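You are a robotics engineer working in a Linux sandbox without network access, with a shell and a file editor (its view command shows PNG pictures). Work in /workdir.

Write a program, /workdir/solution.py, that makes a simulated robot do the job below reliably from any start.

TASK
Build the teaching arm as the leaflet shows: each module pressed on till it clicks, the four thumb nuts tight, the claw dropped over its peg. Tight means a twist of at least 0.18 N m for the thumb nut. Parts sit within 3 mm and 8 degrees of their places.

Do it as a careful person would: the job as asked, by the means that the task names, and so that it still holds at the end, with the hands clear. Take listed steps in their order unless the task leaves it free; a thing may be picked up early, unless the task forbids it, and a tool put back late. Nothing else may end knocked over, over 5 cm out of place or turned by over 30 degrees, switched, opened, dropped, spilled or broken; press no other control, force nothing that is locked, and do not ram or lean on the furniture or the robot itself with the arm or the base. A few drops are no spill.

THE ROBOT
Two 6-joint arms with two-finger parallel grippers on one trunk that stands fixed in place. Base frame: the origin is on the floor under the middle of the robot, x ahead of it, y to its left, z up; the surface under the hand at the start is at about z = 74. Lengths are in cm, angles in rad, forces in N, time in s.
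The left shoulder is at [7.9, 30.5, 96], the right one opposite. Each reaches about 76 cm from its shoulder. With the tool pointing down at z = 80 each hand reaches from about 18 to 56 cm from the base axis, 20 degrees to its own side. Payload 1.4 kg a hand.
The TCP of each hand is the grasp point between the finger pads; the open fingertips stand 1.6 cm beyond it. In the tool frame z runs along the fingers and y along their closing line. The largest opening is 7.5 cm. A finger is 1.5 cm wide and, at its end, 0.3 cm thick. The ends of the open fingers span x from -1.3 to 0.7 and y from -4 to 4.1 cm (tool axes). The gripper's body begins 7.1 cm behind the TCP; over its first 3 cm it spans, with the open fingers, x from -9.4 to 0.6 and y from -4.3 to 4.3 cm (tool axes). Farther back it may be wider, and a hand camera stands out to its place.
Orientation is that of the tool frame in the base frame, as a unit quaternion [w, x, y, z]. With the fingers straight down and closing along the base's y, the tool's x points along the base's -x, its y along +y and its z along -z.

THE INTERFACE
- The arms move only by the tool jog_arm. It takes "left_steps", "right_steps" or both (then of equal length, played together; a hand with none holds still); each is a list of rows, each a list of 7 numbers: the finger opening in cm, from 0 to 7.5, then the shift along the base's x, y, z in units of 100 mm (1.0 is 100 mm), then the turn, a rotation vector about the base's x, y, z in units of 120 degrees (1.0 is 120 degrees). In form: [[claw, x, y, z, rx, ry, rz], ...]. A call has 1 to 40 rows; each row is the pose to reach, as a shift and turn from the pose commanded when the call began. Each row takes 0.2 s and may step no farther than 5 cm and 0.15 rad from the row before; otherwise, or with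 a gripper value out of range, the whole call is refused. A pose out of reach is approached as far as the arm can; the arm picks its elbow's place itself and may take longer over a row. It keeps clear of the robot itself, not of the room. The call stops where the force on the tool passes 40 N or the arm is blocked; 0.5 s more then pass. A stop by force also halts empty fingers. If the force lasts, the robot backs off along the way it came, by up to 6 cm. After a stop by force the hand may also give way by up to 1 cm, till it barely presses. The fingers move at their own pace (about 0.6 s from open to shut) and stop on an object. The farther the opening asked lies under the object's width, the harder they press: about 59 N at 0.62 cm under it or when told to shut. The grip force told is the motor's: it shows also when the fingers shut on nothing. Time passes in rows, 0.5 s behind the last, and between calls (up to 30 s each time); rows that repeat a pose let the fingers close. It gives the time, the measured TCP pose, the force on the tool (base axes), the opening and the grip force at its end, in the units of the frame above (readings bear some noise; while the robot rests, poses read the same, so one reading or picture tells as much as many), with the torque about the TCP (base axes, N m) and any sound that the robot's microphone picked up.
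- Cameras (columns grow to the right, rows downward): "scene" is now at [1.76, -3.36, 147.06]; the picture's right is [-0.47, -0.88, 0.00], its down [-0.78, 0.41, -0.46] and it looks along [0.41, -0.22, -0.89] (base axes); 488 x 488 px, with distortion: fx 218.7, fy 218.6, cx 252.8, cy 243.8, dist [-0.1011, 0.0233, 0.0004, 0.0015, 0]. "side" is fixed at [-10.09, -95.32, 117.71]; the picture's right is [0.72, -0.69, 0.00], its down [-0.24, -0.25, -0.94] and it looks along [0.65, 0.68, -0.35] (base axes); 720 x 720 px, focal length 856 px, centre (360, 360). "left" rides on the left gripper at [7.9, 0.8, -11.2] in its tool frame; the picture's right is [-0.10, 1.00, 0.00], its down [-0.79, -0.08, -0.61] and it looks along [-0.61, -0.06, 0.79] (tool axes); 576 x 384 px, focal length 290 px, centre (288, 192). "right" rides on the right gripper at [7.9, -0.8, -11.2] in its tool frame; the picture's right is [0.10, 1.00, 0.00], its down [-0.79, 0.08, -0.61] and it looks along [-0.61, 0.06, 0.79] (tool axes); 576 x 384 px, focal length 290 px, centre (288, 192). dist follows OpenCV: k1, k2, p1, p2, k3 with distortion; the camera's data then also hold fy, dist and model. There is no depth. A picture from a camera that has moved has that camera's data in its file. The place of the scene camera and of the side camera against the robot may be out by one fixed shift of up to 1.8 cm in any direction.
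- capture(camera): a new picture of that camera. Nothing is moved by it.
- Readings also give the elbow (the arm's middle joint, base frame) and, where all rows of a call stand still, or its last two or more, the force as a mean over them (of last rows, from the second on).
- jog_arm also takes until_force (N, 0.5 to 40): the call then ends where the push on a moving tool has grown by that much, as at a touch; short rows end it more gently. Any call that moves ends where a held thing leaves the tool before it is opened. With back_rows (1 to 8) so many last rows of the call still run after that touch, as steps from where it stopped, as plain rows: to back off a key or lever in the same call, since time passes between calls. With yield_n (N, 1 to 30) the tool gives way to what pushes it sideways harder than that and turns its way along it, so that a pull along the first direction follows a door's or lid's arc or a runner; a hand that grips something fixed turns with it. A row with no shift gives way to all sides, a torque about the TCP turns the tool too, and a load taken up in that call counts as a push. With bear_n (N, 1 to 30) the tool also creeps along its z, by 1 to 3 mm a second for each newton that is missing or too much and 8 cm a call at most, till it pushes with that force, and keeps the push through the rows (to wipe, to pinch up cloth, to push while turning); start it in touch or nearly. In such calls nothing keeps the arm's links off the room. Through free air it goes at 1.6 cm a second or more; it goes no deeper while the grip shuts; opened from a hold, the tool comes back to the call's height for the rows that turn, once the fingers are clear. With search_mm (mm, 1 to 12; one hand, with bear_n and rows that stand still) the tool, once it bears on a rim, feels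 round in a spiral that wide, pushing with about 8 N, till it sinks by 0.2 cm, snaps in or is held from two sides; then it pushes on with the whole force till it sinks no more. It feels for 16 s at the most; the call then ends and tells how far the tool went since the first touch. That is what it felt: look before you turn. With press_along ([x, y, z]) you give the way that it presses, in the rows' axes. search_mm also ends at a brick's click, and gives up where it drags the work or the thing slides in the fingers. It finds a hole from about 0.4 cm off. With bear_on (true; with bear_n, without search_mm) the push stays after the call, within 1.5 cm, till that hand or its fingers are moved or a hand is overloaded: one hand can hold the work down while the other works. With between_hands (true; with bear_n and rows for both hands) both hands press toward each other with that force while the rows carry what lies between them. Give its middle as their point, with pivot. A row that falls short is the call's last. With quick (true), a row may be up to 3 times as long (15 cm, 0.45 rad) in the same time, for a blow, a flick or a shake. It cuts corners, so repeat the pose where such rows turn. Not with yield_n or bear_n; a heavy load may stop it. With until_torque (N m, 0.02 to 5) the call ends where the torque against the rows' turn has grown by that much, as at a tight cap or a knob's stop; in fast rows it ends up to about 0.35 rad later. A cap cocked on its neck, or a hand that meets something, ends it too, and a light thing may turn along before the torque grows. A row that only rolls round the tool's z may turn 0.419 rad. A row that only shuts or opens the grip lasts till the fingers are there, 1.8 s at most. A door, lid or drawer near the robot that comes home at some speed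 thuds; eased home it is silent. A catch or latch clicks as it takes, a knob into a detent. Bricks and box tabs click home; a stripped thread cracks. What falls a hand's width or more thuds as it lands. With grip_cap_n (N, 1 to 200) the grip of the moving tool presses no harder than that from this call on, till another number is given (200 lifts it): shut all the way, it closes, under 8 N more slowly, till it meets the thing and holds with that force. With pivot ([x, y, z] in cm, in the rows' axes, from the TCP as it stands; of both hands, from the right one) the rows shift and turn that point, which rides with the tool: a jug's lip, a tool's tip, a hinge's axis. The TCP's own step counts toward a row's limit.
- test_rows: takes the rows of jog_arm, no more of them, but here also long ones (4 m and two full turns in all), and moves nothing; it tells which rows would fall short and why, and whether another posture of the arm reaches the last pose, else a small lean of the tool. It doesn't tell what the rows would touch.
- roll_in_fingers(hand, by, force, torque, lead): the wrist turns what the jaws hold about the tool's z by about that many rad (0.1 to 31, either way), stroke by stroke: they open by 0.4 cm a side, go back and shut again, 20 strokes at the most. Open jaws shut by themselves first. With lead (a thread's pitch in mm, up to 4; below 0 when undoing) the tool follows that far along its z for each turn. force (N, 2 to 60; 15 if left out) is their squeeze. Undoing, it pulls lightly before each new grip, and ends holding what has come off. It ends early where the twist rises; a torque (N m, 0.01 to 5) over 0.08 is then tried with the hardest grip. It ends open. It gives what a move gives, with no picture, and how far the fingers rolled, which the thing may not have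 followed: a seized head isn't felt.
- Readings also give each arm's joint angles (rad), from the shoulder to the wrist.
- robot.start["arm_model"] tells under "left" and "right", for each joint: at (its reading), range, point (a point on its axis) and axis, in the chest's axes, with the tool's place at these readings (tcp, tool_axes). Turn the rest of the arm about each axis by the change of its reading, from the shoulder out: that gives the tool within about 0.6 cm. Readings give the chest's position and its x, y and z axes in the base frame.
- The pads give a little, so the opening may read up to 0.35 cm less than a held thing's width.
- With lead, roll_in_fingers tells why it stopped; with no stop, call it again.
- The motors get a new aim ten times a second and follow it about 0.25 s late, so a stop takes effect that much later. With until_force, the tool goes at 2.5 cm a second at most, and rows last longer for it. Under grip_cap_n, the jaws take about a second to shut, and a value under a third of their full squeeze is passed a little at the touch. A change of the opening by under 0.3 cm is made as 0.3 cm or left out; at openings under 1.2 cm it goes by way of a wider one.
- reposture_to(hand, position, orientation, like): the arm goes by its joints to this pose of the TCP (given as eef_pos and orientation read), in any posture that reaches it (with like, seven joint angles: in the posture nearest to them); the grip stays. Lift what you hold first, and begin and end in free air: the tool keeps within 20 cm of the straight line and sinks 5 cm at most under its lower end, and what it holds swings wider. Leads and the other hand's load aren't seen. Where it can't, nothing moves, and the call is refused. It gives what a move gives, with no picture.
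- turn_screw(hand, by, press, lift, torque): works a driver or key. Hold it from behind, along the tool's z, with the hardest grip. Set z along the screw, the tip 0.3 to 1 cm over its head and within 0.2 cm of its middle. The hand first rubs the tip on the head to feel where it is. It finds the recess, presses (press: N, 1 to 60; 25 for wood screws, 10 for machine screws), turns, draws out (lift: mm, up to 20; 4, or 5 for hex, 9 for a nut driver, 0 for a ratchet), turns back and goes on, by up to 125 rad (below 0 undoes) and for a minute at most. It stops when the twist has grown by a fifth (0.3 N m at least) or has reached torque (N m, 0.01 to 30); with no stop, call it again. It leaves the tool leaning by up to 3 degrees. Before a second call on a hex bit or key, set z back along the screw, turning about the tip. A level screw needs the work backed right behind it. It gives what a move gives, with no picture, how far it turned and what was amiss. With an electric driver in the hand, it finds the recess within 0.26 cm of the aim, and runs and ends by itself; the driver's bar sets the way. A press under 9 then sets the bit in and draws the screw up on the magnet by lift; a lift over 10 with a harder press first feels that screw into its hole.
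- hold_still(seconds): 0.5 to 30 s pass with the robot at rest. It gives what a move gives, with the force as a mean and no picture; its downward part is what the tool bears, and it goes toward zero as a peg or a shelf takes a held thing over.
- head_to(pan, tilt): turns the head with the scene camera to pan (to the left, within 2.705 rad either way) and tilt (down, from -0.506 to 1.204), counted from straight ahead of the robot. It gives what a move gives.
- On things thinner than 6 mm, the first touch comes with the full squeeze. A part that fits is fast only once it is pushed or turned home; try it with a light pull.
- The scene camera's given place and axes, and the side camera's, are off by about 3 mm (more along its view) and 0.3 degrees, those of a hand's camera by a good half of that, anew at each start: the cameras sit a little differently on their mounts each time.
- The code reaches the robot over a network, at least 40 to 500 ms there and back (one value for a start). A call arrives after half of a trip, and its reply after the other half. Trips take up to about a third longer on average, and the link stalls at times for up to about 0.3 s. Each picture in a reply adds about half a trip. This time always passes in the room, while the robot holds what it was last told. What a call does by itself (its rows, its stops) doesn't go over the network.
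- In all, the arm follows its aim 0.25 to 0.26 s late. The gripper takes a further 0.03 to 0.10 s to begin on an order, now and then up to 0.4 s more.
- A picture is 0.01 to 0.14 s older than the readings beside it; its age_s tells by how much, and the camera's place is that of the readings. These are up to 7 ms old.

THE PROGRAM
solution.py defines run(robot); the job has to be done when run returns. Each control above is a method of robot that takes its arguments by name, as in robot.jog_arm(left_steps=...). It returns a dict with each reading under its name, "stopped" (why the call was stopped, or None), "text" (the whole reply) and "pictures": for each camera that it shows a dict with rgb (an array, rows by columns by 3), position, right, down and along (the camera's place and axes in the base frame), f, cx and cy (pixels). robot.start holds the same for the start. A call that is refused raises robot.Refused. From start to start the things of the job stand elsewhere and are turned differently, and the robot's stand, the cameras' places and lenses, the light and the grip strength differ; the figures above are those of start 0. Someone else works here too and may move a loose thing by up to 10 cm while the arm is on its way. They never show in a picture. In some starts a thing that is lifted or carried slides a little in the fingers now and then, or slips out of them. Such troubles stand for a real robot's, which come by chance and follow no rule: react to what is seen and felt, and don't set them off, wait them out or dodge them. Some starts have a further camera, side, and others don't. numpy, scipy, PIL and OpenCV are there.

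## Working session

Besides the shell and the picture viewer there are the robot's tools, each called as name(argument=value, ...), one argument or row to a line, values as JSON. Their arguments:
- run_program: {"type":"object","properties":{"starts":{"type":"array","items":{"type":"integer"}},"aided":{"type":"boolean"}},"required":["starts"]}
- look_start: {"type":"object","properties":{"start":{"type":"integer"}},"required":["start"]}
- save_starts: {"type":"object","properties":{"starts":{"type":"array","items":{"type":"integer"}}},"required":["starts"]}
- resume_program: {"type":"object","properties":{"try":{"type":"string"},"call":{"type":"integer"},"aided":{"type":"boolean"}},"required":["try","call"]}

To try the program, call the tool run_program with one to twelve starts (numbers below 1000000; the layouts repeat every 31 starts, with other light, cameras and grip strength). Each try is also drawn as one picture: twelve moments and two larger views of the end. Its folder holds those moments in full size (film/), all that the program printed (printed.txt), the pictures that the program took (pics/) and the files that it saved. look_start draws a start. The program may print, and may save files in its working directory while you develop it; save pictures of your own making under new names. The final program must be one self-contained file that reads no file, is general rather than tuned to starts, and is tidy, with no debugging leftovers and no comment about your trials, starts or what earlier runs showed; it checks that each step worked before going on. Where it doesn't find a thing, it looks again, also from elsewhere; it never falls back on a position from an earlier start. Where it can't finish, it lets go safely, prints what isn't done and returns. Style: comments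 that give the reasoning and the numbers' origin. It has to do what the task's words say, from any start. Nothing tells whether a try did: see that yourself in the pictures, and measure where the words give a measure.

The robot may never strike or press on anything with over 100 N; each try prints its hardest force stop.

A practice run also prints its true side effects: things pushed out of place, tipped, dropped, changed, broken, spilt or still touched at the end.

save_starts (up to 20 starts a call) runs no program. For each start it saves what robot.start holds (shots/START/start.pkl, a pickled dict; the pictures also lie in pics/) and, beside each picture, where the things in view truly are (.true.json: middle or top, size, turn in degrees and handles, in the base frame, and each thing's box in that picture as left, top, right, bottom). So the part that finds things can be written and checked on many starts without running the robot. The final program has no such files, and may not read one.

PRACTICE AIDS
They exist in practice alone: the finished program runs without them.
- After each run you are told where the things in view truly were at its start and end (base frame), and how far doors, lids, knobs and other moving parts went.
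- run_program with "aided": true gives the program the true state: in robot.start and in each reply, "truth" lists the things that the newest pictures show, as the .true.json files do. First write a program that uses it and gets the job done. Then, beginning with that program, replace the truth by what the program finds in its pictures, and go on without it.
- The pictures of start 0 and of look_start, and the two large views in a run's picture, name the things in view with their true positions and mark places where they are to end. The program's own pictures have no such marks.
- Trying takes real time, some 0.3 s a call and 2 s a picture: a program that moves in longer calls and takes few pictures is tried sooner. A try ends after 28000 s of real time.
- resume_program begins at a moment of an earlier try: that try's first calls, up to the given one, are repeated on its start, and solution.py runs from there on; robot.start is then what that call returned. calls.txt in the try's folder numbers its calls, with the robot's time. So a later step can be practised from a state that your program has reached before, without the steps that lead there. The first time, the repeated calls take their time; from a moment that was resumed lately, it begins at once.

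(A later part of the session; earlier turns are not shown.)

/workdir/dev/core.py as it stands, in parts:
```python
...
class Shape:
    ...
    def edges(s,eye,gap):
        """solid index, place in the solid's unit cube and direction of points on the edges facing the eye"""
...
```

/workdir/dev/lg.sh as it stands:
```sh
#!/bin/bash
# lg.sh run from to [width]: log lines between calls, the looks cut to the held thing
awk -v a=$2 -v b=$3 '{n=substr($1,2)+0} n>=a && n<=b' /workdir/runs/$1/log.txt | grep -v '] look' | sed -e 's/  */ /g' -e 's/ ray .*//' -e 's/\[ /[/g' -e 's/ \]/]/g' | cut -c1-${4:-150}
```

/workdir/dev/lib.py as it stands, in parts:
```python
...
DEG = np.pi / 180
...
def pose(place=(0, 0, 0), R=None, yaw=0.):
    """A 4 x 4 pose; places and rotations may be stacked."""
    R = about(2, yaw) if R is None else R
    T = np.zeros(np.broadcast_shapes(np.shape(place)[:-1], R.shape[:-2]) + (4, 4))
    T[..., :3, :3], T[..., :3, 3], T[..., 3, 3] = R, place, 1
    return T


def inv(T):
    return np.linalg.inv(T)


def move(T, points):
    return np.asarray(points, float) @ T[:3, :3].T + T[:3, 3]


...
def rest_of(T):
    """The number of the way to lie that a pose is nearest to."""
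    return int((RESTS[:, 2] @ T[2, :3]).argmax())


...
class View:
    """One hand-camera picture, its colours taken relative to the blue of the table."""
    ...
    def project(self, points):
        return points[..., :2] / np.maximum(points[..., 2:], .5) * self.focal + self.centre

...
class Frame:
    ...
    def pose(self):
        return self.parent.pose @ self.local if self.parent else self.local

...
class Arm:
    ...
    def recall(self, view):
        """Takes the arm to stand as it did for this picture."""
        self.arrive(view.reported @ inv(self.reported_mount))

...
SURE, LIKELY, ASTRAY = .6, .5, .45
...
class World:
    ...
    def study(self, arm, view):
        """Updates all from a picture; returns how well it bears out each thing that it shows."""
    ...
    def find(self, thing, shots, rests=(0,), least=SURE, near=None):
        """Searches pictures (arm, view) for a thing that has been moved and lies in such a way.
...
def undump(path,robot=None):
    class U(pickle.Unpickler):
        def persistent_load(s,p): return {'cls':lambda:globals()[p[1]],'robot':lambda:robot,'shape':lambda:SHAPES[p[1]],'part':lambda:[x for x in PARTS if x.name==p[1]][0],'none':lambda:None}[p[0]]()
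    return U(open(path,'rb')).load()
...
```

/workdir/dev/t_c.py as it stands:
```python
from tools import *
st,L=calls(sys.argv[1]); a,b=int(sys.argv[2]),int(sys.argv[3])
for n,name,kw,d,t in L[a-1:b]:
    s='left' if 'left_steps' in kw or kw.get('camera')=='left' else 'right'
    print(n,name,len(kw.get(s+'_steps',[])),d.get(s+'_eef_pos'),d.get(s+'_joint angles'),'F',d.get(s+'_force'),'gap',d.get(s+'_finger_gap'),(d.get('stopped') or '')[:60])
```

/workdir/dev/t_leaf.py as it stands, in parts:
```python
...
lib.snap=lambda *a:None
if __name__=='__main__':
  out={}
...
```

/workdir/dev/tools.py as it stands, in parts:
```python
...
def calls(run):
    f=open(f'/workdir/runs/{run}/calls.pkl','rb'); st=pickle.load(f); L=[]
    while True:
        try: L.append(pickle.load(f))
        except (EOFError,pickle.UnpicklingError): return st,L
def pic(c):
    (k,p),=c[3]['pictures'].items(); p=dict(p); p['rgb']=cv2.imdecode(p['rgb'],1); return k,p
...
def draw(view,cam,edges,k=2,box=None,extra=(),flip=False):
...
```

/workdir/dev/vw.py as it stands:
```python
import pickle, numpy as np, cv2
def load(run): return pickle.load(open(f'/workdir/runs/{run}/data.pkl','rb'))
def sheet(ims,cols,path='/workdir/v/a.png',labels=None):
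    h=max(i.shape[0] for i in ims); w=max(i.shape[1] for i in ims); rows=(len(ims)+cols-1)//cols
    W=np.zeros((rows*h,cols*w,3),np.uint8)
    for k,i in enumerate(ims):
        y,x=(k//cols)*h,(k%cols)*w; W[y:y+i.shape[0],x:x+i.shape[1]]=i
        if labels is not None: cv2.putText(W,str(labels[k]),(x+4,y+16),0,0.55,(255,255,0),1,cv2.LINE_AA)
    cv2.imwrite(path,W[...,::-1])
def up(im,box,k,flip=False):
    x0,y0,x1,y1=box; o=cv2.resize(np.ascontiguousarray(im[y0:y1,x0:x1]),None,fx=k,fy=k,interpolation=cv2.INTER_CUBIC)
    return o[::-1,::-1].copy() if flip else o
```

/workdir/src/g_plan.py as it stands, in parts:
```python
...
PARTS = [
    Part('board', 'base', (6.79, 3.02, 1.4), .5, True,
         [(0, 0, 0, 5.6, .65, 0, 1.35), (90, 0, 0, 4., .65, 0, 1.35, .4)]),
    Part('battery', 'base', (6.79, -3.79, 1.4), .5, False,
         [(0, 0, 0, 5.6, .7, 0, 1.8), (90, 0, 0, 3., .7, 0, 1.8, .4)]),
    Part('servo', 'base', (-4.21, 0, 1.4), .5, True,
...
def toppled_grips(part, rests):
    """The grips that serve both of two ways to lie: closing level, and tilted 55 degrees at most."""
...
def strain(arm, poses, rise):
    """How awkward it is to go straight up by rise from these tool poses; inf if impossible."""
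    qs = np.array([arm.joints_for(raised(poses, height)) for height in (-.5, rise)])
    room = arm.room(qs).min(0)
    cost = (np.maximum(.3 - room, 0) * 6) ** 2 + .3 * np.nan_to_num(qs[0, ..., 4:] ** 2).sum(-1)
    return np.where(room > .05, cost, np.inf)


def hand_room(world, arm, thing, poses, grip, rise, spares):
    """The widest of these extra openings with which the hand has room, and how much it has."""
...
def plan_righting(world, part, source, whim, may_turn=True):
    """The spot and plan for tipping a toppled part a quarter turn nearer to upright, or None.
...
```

View /workdir/v/a.png

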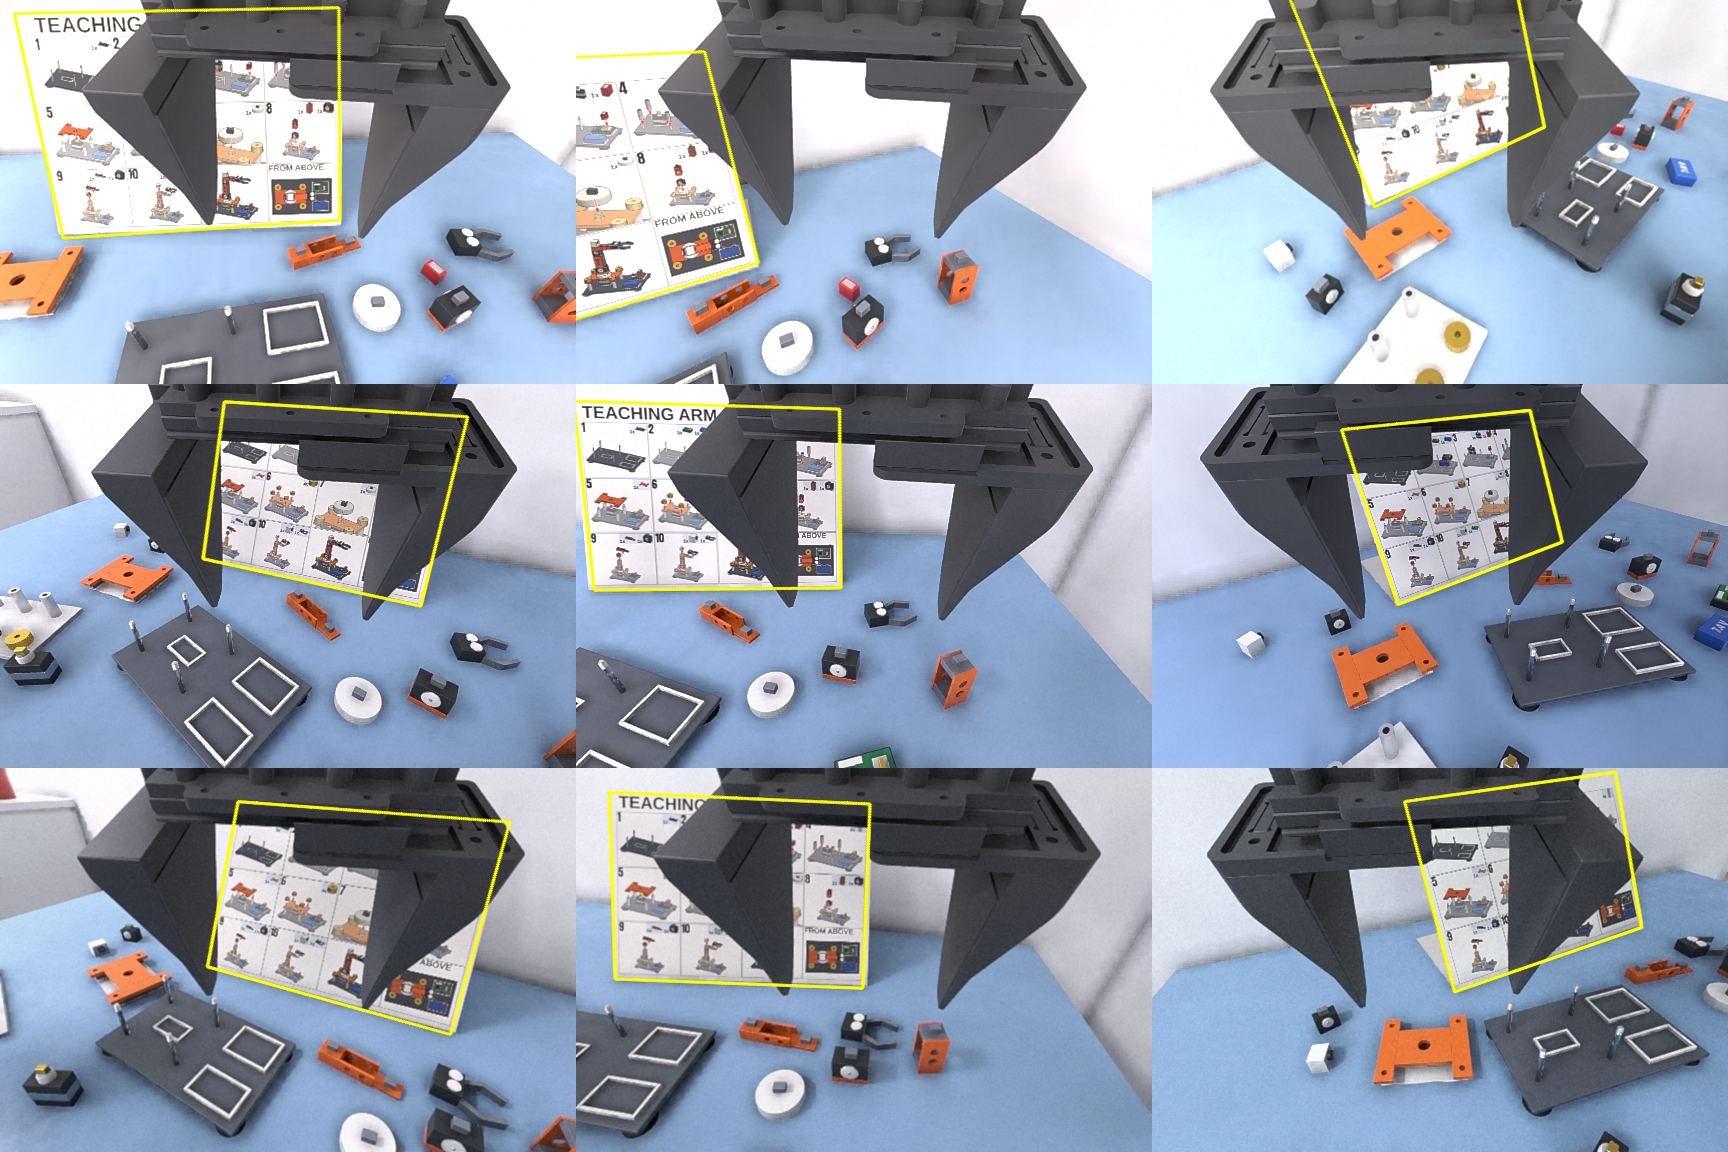

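```bash
cd /workdir/dev; cat > t_id.py <<'EOF'
# reruns the close-up identification from x-snapshots: t_id.py [-q] run:call ...
from tools import *
import lib
cache={}
def load(run,n):
    if run not in cache: cache.clear(); cache[run]=calls(run)
    path=glob.glob(f'/workdir/runs/{run}/x{n}_*.pkl')[0]; job=undump(path,None); L=cache[run][1]
    name,ss,spot=job._ex; w=job.world; shots=[]
    for side,k in ss:
        arm=[a for a in w.arms if a.side==side][0]; shots.append((arm,View(pic(L[k-1])[1],arm.table_tint)))
    return job,w[name],shots,spot
if __name__=='__main__':
  quiet='-q' in sys.argv; ims=[]; lab=[]; lib.snap=lambda *a:None
  lib.log=lambda *a:(None if quiet or 'trial' not in a[0] else print(*a))
  for a in [a for a in sys.argv[1:] if a!='-q']:
    run,n=a.split(':'); run='037_start'+run if len(run)<5 else run
    job,thing,shots,spot=load(run,int(n)); w=job.world; print(a,thing.name)
    ok=w.find(thing,shots,range(6),LIKELY,spot)
    for arm,view in shots:
        arm.recall(view); w.study(arm,view); c=view.project(move(inv(arm.camera.pose),spot)); h=45
        x,y=int(np.clip(c[0],h,576-h)),int(np.clip(c[1],h,384-h))
        ims.append(draw(view,arm.camera.pose,{t:e for t,e in w.edges.items() if t is thing},3,(x-h,y-h,x+h,y+h),flip=True)); lab.append(f'{a} {thing.kind} {rest_of(thing.pose) if ok else "-"}')
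  sheet(ims,6,labels=lab)
EOF
python t_id.py 303:120 306:74 306:90 307:150 309:89 311:40 304:165 301:42; grep -A22 Traceback ../runs/037_start301/log.txt | tail -12
```

```text
303:120 elbow
   trial 4 [53.11 28.54 76.5 ] -59 lean 2 support 0.59 edges 5.3 colours 1832
   trial 4 [53.47 28.94 75.64] -62 lean 4 support 0.61 edges 3.8 colours 1626
   trial 0 [52.82 29.93 74.97] -49 lean 5 support 0.43 edges -13.0 colours 1733
   trial 5 [52.32 29.91 77.95] 120 lean 4 support 0.56 edges 5.4 colours 1728
   trial 0 [53.31 30.03 73.74] -52 lean 7 support 0.51 edges -9.5 colours 1448
   trial 5 [52.44 30.03 77.98] 133 lean 7 support 0.58 edges 4.5 colours 1799
   trial 4 [53.05 31.24 75.91] 112 lean 5 support 0.50 edges -9.7 colours 776
   trial 3 [51.52 30.87 76.82] -58 lean 4 support 0.49 edges -0.6 colours 1648
306:74 elbow
   trial 1 [63.89 35.04 75.19] -97 lean 1 support 0.83 edges 60.6 colours 2577
   trial 1 [61.17 35.39 75.24] 83 lean 4 support 0.69 edges 28.1 colours 1596
306:90 elbow
   trial 1 [62.07 33.62 75.22] 173 lean 2 support 0.68 edges 22.4 colours 2256
   trial 1 [62.62 36.75 75.1 ] -8 lean 1 support 0.64 edges 23.1 colours 2132
   trial 0 [61.94 35.09 73.6 ] -106 lean 2 support 0.54 edges 7.9 colours 1275
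307:150 elbow
   trial 3 [63.86 32.97 75.55] -58 lean 1 support 0.81 edges 45.0 colours 2069
   trial 0 [64.75 31.52 73.89] -58 lean 2 support 0.59 edges 21.5 colours 1942
   trial 3 [65.29 30.69 75.57] 121 lean 0 support 0.56 edges 14.8 colours 1518
   trial 5 [64.41 31.93 77.1 ] 130 lean 8 support 0.62 edges 13.6 colours 1844
   trial 1 [66.44 32.55 75.22] -59 lean 2 support 0.52 edges 0.8 colours 1011
309:89 nut 1
   trial 2 [43.02 22.32 75.2 ] -90 lean 0 support 0.80 edges 28.4 colours 827
   trial 0 [43.71 22.36 74.4 ] -106 lean 2 support 0.53 edges 3.3 colours 399
311:40 shoulder
   trial 2 [ 56.28 -33.58  75.38] 32 lean 1 support 0.76 edges 101.2 colours 5045
304:165 shoulder
   trial 3 [ 51.16 -23.93  76.08] -74 lean 0 support 0.78 edges 100.7 colours 3814
301:42 head
   trial 2 [57.41 33.75 75.3 ] -125 lean 1 support 0.86 edges 62.5 colours 1944
   trial 0 [58.37 33.05 74.15] -124 lean 2 support 0.86 edges 47.6 colours 1887
   trial 1 [59.34 32.39 75.26] -126 lean 1 support 0.81 edges 39.7 colours 1889
   trial 3 [57.69 32.1  75.38] 56 lean 2 support 0.81 edges 31.6 colours 1731
   trial 2 [59.39 32.41 75.24] 56 lean 1 support 0.76 edges 33.6 colours 1598
   trial 0 [58.41 33.1  74.14] 56 lean 1 support 0.75 edges 33.3 colours 1523
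   trial 3 [59.   34.05 75.3 ] -125 lean 3 support 0.83 edges 35.9 colours 1546
   trial 1 [57.42 33.76 75.29] 55 lean 1 support 0.79 edges 47.5 colours 1461
  File "solution.py", line 2626, in finish
    step()
    ~~~~^^
  File "solution.py", line 2514, in free_hands
    self.set_aside(arm)
    ~~~~~~~~~~~~~~^^^^^
  File "solution.py", line 2494, in set_aside
    opening, _, spot = max(rooms, key=lambda room: min(room[1], .1))
                       ~~~^^^^^^^^^^^^^^^^^^^^^^^^^^^^^^^^^^^^^^^^^^
ValueError: max() iterable argument is empty

[173 382s] real 585 cpu 39
```

View /workdir/v/a.png

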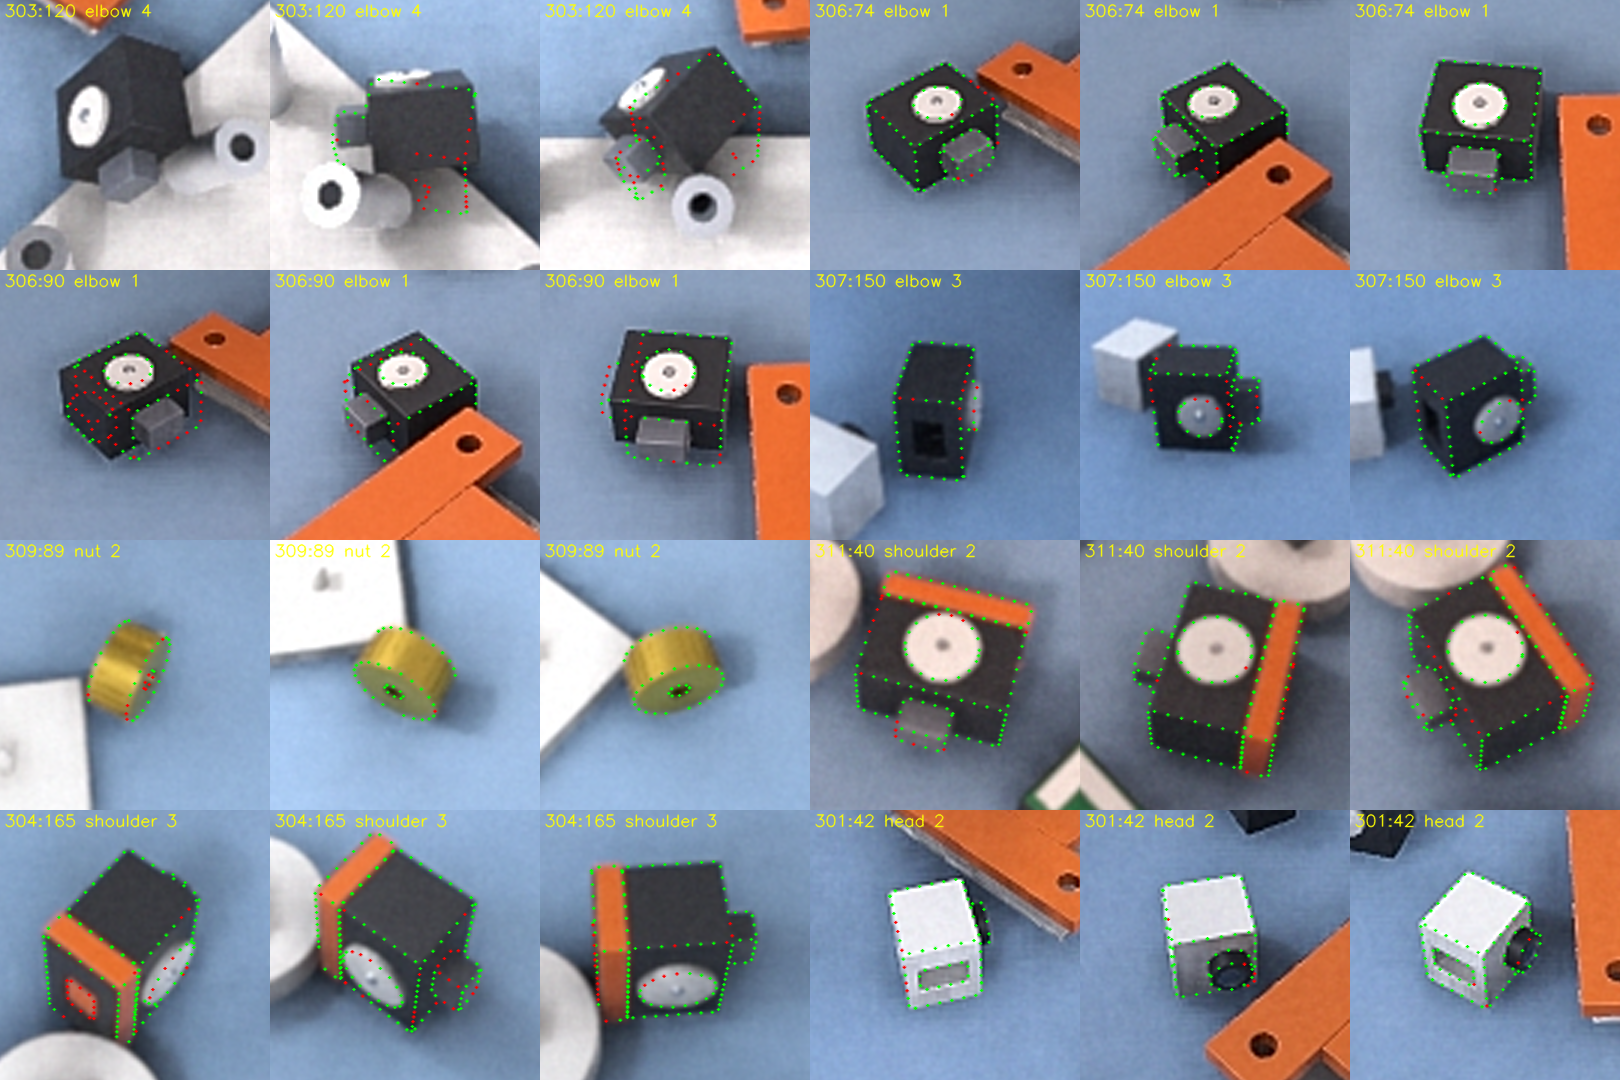

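```bash
cd /workdir/dev; python t_c.py 037_start301 156 173 | cut -c1-200; bash lg.sh 037_start304 163 245 150 | grep -v "trial\|guesses\|relock\|down\|approach"; sed -n 60,122p ../src/g_plan.py
```

```text
156 capture 0 None None F None gap None 
157 jog_arm 20 [54.44, 28.83, 81.58] [-0.026, 1.311, 0.0, 0.394, 1.428, 1.415, -0.028] F [-4.8, -0.4, 0.0] gap 3.33 
158 jog_arm 2 [54.44, 28.83, 81.59] [-0.026, 1.311, 0.0, 0.394, 1.428, 1.415, -0.028] F [-3.9, -0.6, 0.2] gap 3.33 
159 jog_arm 26 [29.9, 41.66, 98.91] [-0.447, 0.073, 0.0, 1.703, 1.29, 1.557, -0.093] F [3.4, 0.6, 2.1] gap 3.33 
160 jog_arm 14 [31.23, -21.6, 81.24] [0.312, 0.091, 0.0, 2.452, 0.288, 1.646, 0.34] F [-0.1, -0.6, 2.8] gap 3.81 
161 capture 0 None None F None gap None 
162 jog_arm 4 [31.92, -21.57, 78.86] [0.311, 0.183, 0.0, 2.477, 0.155, 1.655, 0.344] F [-0.9, 0.1, 2.2] gap 3.81 
163 capture 0 None None F None gap None 
164 jog_arm 6 [32.58, -21.68, 76.65] [0.304, 0.288, 0.0, 2.47, 0.066, 1.662, 0.342] F [-3.1, -0.8, 3.4] gap 1.34 
165 jog_arm 4 [32.82, -21.6, 80.21] [0.305, 0.169, 0.0, 2.417, 0.234, 1.662, 0.342] F [0.9, -0.6, -2.8] gap 1.34 
166 capture 0 None None F None gap None 
167 jog_arm 9 [33.34, -20.81, 82.08] [0.286, 0.407, 0.0, 2.002, 0.737, 1.538, 0.122] F [-3.8, -1.7, 0.6] gap 2.53 
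168 jog_arm 5 [33.27, -20.88, 85.03] [0.284, 0.351, 0.0, 1.948, 0.855, 1.538, 0.122] F [-0.3, 0.2, -2.9] gap 2.53 
169 jog_arm 4 [33.28, -20.81, 85.06] [0.288, 0.349, 0.0, 1.946, 0.855, 1.539, 0.122] F [2.6, 0.4, -1.2] gap 0.0 
170 jog_arm 2 [33.28, -20.81, 85.07] [0.288, 0.349, 0.0, 1.946, 0.855, 1.539, 0.122] F [1.9, 0.3, -1.5] gap 0.0 
171 jog_arm 2 [29.91, 41.7, 98.89] [-0.449, 0.072, 0.0, 1.705, 1.286, 1.557, -0.093] F [0.7, 0.1, 0.1] gap 3.33 
172 jog_arm 2 [29.91, 41.7, 98.89] [-0.449, 0.072, 0.0, 1.705, 1.286, 1.557, -0.093] F [1.6, 0.0, 1.4] gap 3.33 
173 jog_arm 2 [29.91, 41.7, 98.89] [-0.449, 0.072, 0.0, 1.705, 1.286, 1.557, -0.093] F [2.2, -0.4, 0.2] gap 3.33 
[165 360s] examined shoulder 3 [51.16 -23.93 76.08] 90.4
[165 360s] SETBACK shoulder it lies toppled over | fit:2591 set_on:2699 stand_up:2538
[165 360s] SETBACK shoulder it lies toppled over | fit:2591 set_on:2699 stand_up:2538
[165 360s] SEEK shoulder [51.16 -23.93 76.08]
[173 382s] examined shoulder 3 [51.15 -23.93 76.1] 90.4
[173 382s] ===== righting shoulder 3 3
[178 396s] gripped 2.7 49.9 [-2.6 -0.8 2.2] (-0.17 -0.07 -0.05|-0.0 -0.2 -0.3)
[180 398s] lifted (0.09 0.03 -0.00|0.1 0.1 -0.2) 0.65 2.7
[188 422s] ===== righting shoulder 3 3
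[193 433s] gripped 2.7 50.1 [-6.8 0.6 1.3] (-0.16 0.16 -0.05|0.3 0.5 0.1)
[195 435s] lifted (-0.05 0.02 0.02|-0.1 -0.2 -0.1) 0.73 2.7
[202 449s] SETBACK shoulder it lies toppled over | fit:2591 set_on:2699 stand_up:2538
[202 449s] SEEK shoulder [58.95 -25.53 76.1]
[210 465s] examined shoulder 3 [58.99 -25.52 76.07] 90.5
[210 465s] ===== righting shoulder 3 3
[215 482s] gripped 2.73 49.8 [0. 0.3 3.] (-0.06 0.14 -0.18|0.0 0.2 0.1)
[217 484s] lifted (0.08 0.02 -0.00|-0.1 -0.5 0.0) 0.72 2.73
[225 504s] ===== righting shoulder 3 3
[231 525s] gripped 2.73 50.0 [-2.3 0.6 0.9] (0.01 0.04 0.19|0.0 -0.0 -0.2)
[233 527s] lifted (-0.02 0.02 -0.05|0.0 -0.1 -0.2) 0.72 2.73
[240 552s] ===== righting shoulder 3 0
[245 569s] gripped 2.73 49.9 [-1.5 -0.5 2.] (-0.06 0.12 0.00|-0.1 -0.2 -0.1)


def travel(world, arm, goal, opening=None):
    """Moves to joint angles by the lowest of a few routes that keeps well clear of everything."""
    opening = arm.opening if opening is None else opening
    width = arm.gap if arm.held else max(opening, arm.gap)
    if not np.isfinite(goal).all():
        raise Setback('the arm cannot reach that far')
    heights = arm.true_pose([arm.q, goal])[:, 2, 3]
    routes = [[arm.q, goal]] + [[arm.q, lifted(arm, arm.q, level), lifted(arm, goal, level), goal]
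                                for level in heights.min() + np.array([3, 6, 9, 13, 17, 22, 28])]
    best = None
    for route in routes:
        if not (arm.room(np.array(route)) >= min(0, *arm.room(np.array([arm.q, goal])))).all():
            continue
        path = np.array([route[0]] + [q for a, b in zip(route, route[1:])
                                      for q in arm.between(a, b, 1.2)])
        # Loose parts may have been moved unseen, so the way should also stay above the tallest.
        free = np.transpose([clearance(world, arm, path, width, floor=TABLE_Z + tallest)
                             for tallest in (0, 4.5)])
        if (free < np.minimum(0, free[[0, -1]].min(0)) - .1).any():
            continue
        hops = np.linalg.norm(np.diff(arm.true_pose(path)[:, :3, 3], axis=0), axis=1)
        run = np.r_[0, np.cumsum(hops)][:, None]
        # The ends may be tight, but the way has to open out from them.
        wanted = np.minimum(2.5, np.minimum(free[0] + .15 * run, free[-1] + .15 * (run[-1] - run)))
        shortfall = (wanted - free).max()
        if best is None or shortfall < best[0] - .1:
            best = shortfall, path, free
        if shortfall < .3:
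            break
    if best is None:
        raise Setback('there is no clear way')
    _, path, free = best
    # The arm trails its aim and cuts corners, so it goes slowly where there is little room.
    rows, k = [], 0
    while k < len(path) - 1:
        k = min(k + int(np.clip(free[max(0, k - 3):k + 5].min(), 1, 3.5)), len(path) - 1)
        rows.append(path[k])
    arm.jog(rows + rows[-1:], opening)
    # At rest in free air the command lies within a few millimetres of the reading.
    reading = arm.forward(arm.q)
    limit = spread6(.4, .4, 1.5, 1.5)
    lag = np.clip(step_between(reading, arm.forward(arm.aim)), -limit, limit)
    arm.aim = arm.inverse(nudged(reading, lag))
    arm.drag = np.clip(4 * (goal - path[max(0, len(path) - 5)]), -arm.STICTION, arm.STICTION)
    arm.offset = arm.aim - arm.q - arm.drag


def vantage(world, arm, spot, height=23., swing=0.):
    """Joint angles that show the hand camera a spot, a little short of where the fingers hide it.

    The tool is that high above the table and heads away from the shoulder, turned by swing.
    """
    way = (spot - arm.foot)[:2]
    for rise, tilt in itertools.product((0, 6), (0, 10, 20, 30, -10, -20, 40)):
        R = tool_axes(np.arctan2(way[1], way[0]) + swing, tilt * DEG)
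        eye, sight = R @ arm.camera.local[:3, 3], R @ about(1, -28 * DEG) @ UP
        length = (TABLE_Z + height + rise + eye[2] - spot[2]) / -sight[2]
        q = arm.joints_for(pose(spot - length * sight - eye, R))
        if arm.room(q) > .1 and clearance(world, arm, q, WIDEST)[0] > 2:
            return q
    return None
```

```bash
cd /workdir/dev; sed -n 1,58p ../src/g_plan.py; cat > t_r.py <<'EOF'
from t_id import *
lib.snap=lambda *a:None; lib.log=lambda *a:None
for a in sys.argv[1:]:
    run,n=a.split(':'); run='037_start'+run if len(run)<5 else run
    job,thing,shots,spot=load(run,int(n)); w=job.world; w.find(thing,shots,range(6),LIKELY,spot)
    part=[p for p in PARTS if p.name==thing.name][0]; rest=rest_of(thing.pose); print('==',a,thing.name,rest,thing.pose[:3,3])
    for rests in ((rest,0),(rest,rest)):
        grips,poses,costs=toppled_grips(part,rests); o=[]
        for arm in w.arms:
            s=strain(arm,thing.pose@poses,3.5)
            for k in np.flatnonzero(np.isfinite(s)):
                o.append((arm.side[0],round(grips[k].heading/DEG),round(grips[k].tilt/DEG),round(float(hand_room(w,arm,thing,[thing.pose@poses[k]],grips[k],3.5,(2.4,1.6,1.1))[1]),2)))
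        print(rests,len(grips),'reachable',len(o),'free',sum(x[3]>0 for x in o),sorted(o,key=lambda x:-x[3])[:6])
    t=time.time(); job.failures=0; src=thing.pose
    for _ in range(4):
        if not rest_of(src): break
        r=plan_righting(w,part,src,job.whim); print('  plan',r and (rest_of(r[0]),r[0][:2,3],r[1].arm.side,round(r[1].cost,1)),round(time.time()-t,1))
        if not r: break
        src=r[0]
EOF
python t_r.py 304:165 304:210 306:74 307:150 309:89 311:40
```

```text
# ---------------------------------------------------------------- keeping clear

def finger_points():
    sections = np.array(FINGER_SECTIONS)[::-1]
    points = []
    for z in (1.65, 1.1, .5, -.2, -1, -1.9, -2.9, -4, -5, -6, -7.1):
        x0, x1, thickness = (np.interp(z, sections[:, 0], sections[:, k]) for k in (1, 2, 3))
        count = int(np.ceil((x1 - x0) / (.7 - .12 * z))) + 1
        points += [(x, y, z) for x in np.linspace(x0, x1, count) for y in (0, thickness)]
    return np.array(points)


FINGER_POINTS = finger_points()
# Balls (x, y, z, radius) around the fingers' heel, the gripper's body, the wrist, the camera's
# strut and the camera, sized from side views of the hand.
HAND_BALLS = np.array([(-9., y, -5.9, .8) for y in np.linspace(-4.5, 4.5, 7)]
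                      + [(x, y, -8.8, 1.8) for x in (-7.8, -4.4, -1.) for y in (-2.8, 0, 2.8)]
                      + [(-4.4, 0, z, 3.8) for z in (-11.5, -15, -19)]
                      + [(x, 0, -13., 1.2) for x in (1, 3.5)]
                      + [(x, y, z, 1.75) for x, z in ((6.3, -13.3), (8.2, -12.3)) for y in (-1, 1)])
PLATFORM = Shape([box(ANY, (-12, 15.5), 90., (82, 92))])       # what the arms are bolted to


def clearance(world, arm, qs, opening, ignore=(), floor=TABLE_Z):
    """The free space around the arm and its load at each set of joint angles, less a margin."""
    qs = np.atleast_2d(qs)
    local = np.vstack([(FINGER_POINTS + [0, opening / 2, 0]) * [1, side, 1] for side in SIDES]
                      + [HAND_BALLS[:, :3]])
    radii = np.r_[np.zeros(2 * len(FINGER_POINTS)), HAND_BALLS[:, 3]]
    # The margin allows for the tool being turned by 2 degrees; its lean is known three times better.
    margins = .04 * np.linalg.norm(local - [0, 0, 1.], axis=1)
    radii = radii + margins
    if arm.held:
        skin = move(arm.held.local, arm.held.shape.skin()[0][::4])
        local, radii = np.vstack([local, skin]), np.r_[radii, np.full(len(skin), .1)]
    points = move_each(arm.true_pose(qs) @ arm.tool.local, local)
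    joints = arm.skeleton(arm.bent(qs))[1]
    links = np.array([[1, 0, 0], [.5, .5, 0], [.25, .75, 0], [0, 1, 0], [0, 0, 1]]) @ joints[:, 2:]
    points, radii = np.concatenate([points, links], 1), np.r_[radii, np.full(5, 6.)]
    free = points[..., 2] - floor
    free[:, :len(margins)] += .67 * margins
    obstacles = [(t.shape, t.pose) for t in world.known(ignore) if t is not arm.held]
    for shape, T in obstacles + [(PLATFORM, np.eye(4))]:
        inside = (points - T[:3, 3]) @ T[:3, :3]
        near = np.maximum(shape.low - inside, inside - shape.high).max(-1) < radii + 4
        if near.any():
            free[near] = np.minimum(free[near], shape.distance(inside[near]))
    return np.minimum((free - radii).min(1), 4)


def lifted(arm, q, level):
    """Joint angles with the tool raised to this level, drawn in where the reach needs it."""
    T = arm.true_pose(q)
    inward = unit((arm.foot - T[:3, 3]) * [1, 1, 0])
    shifts = np.outer(np.arange(0, 25, 1.5), inward) + UP * max(0, level - T[2, 3])
    options = arm.joints_for(pose(shifts) @ T @ arm.tool.local)
== 304:165 shoulder 3 [ 51.16 -23.93  76.08]
(3, 0) 10 reachable 2 free 1 [('r', 180, -55, 0.74), ('r', 0, 55, -1.0)]
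(3, 3) 46 reachable 39 free 25 [('r', 0, 100, 1.16), ('r', 0, 105, 1.14), ('r', 0, 95, 1.13), ('r', 180, -80, 1.13), ('r', 180, -75, 1.13), ('r', 0, 110, 1.1)]
  plan None 0.5
== 304:210 shoulder 3 [ 58.99 -25.52  76.07]
(3, 0) 10 reachable 5 free 5 [('r', 180, -40, 1.03), ('r', 180, -45, 1.02), ('r', 180, -55, 1.01), ('r', 180, -50, 1.01), ('r', 180, -35, 0.49)]
(3, 3) 46 reachable 10 free 10 [('r', 180, -80, 1.16), ('r', 180, -75, 1.12), ('r', 180, -70, 1.08), ('r', 180, -65, 1.06), ('r', 180, -60, 1.04), ('r', 180, -55, 1.02)]
  plan (0, array([ 53.  , -29.61]), 'right', np.float64(1.1)) 0.0
== 306:74 elbow 1 [63.89 35.04 75.19]
(1, 0) 10 reachable 5 free 0 [('l', 90, -50, -0.27), ('l', 90, -55, -0.28), ('l', 90, -45, -0.28), ('l', 90, -35, -1.18), ('l', 90, -40, -1.24)]
(1, 1) 46 reachable 8 free 0 [('l', 90, -60, -0.28), ('l', 90, -65, -0.32), ('l', 90, -55, -0.33), ('l', 90, -70, -0.36), ('l', 90, -50, -0.95), ('l', 90, -35, -1.17)]
  plan None 1.8
== 307:150 elbow 3 [63.86 32.97 75.55]
(3, 0) 10 reachable 0 free 0 []
(3, 3) 46 reachable 11 free 0 [('l', 0, 130, -0.03), ('l', 180, -140, -0.12), ('l', 0, 135, -0.14), ('l', 0, 140, -0.19), ('l', 0, 145, -0.22), ('l', 180, -115, -0.26)]
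  plan None 0.9
== 309:89 nut 1 2 [43.02 22.32 75.2 ]
(2, 0) 10 reachable 0 free 0 []
(2, 2) 46 reachable 16 free 0 [('l', 90, 70, -0.06), ('l', 90, 75, -0.06), ('l', 90, 145, -0.09), ('l', 90, 130, -0.1), ('l', 90, 80, -0.12), ('l', 90, 125, -0.14)]
  plan None 4.8
== 311:40 shoulder 2 [ 56.28 -33.58  75.38]
(2, 0) 10 reachable 10 free 1 [('r', 270, -55, 0.04), ('r', 270, -50, -0.02), ('r', 270, -45, -0.18), ('r', 90, 55, -1.16), ('r', 270, -40, -1.26), ('r', 90, 40, -1.39)]
(2, 2) 46 reachable 22 free 0 [('r', 270, -90, -0.23), ('r', 270, -85, -0.24), ('r', 270, -80, -0.25), ('r', 270, -75, -0.26), ('r', 270, -45, -0.26), ('r', 270, -70, -0.27)]
  plan None 12.0
```

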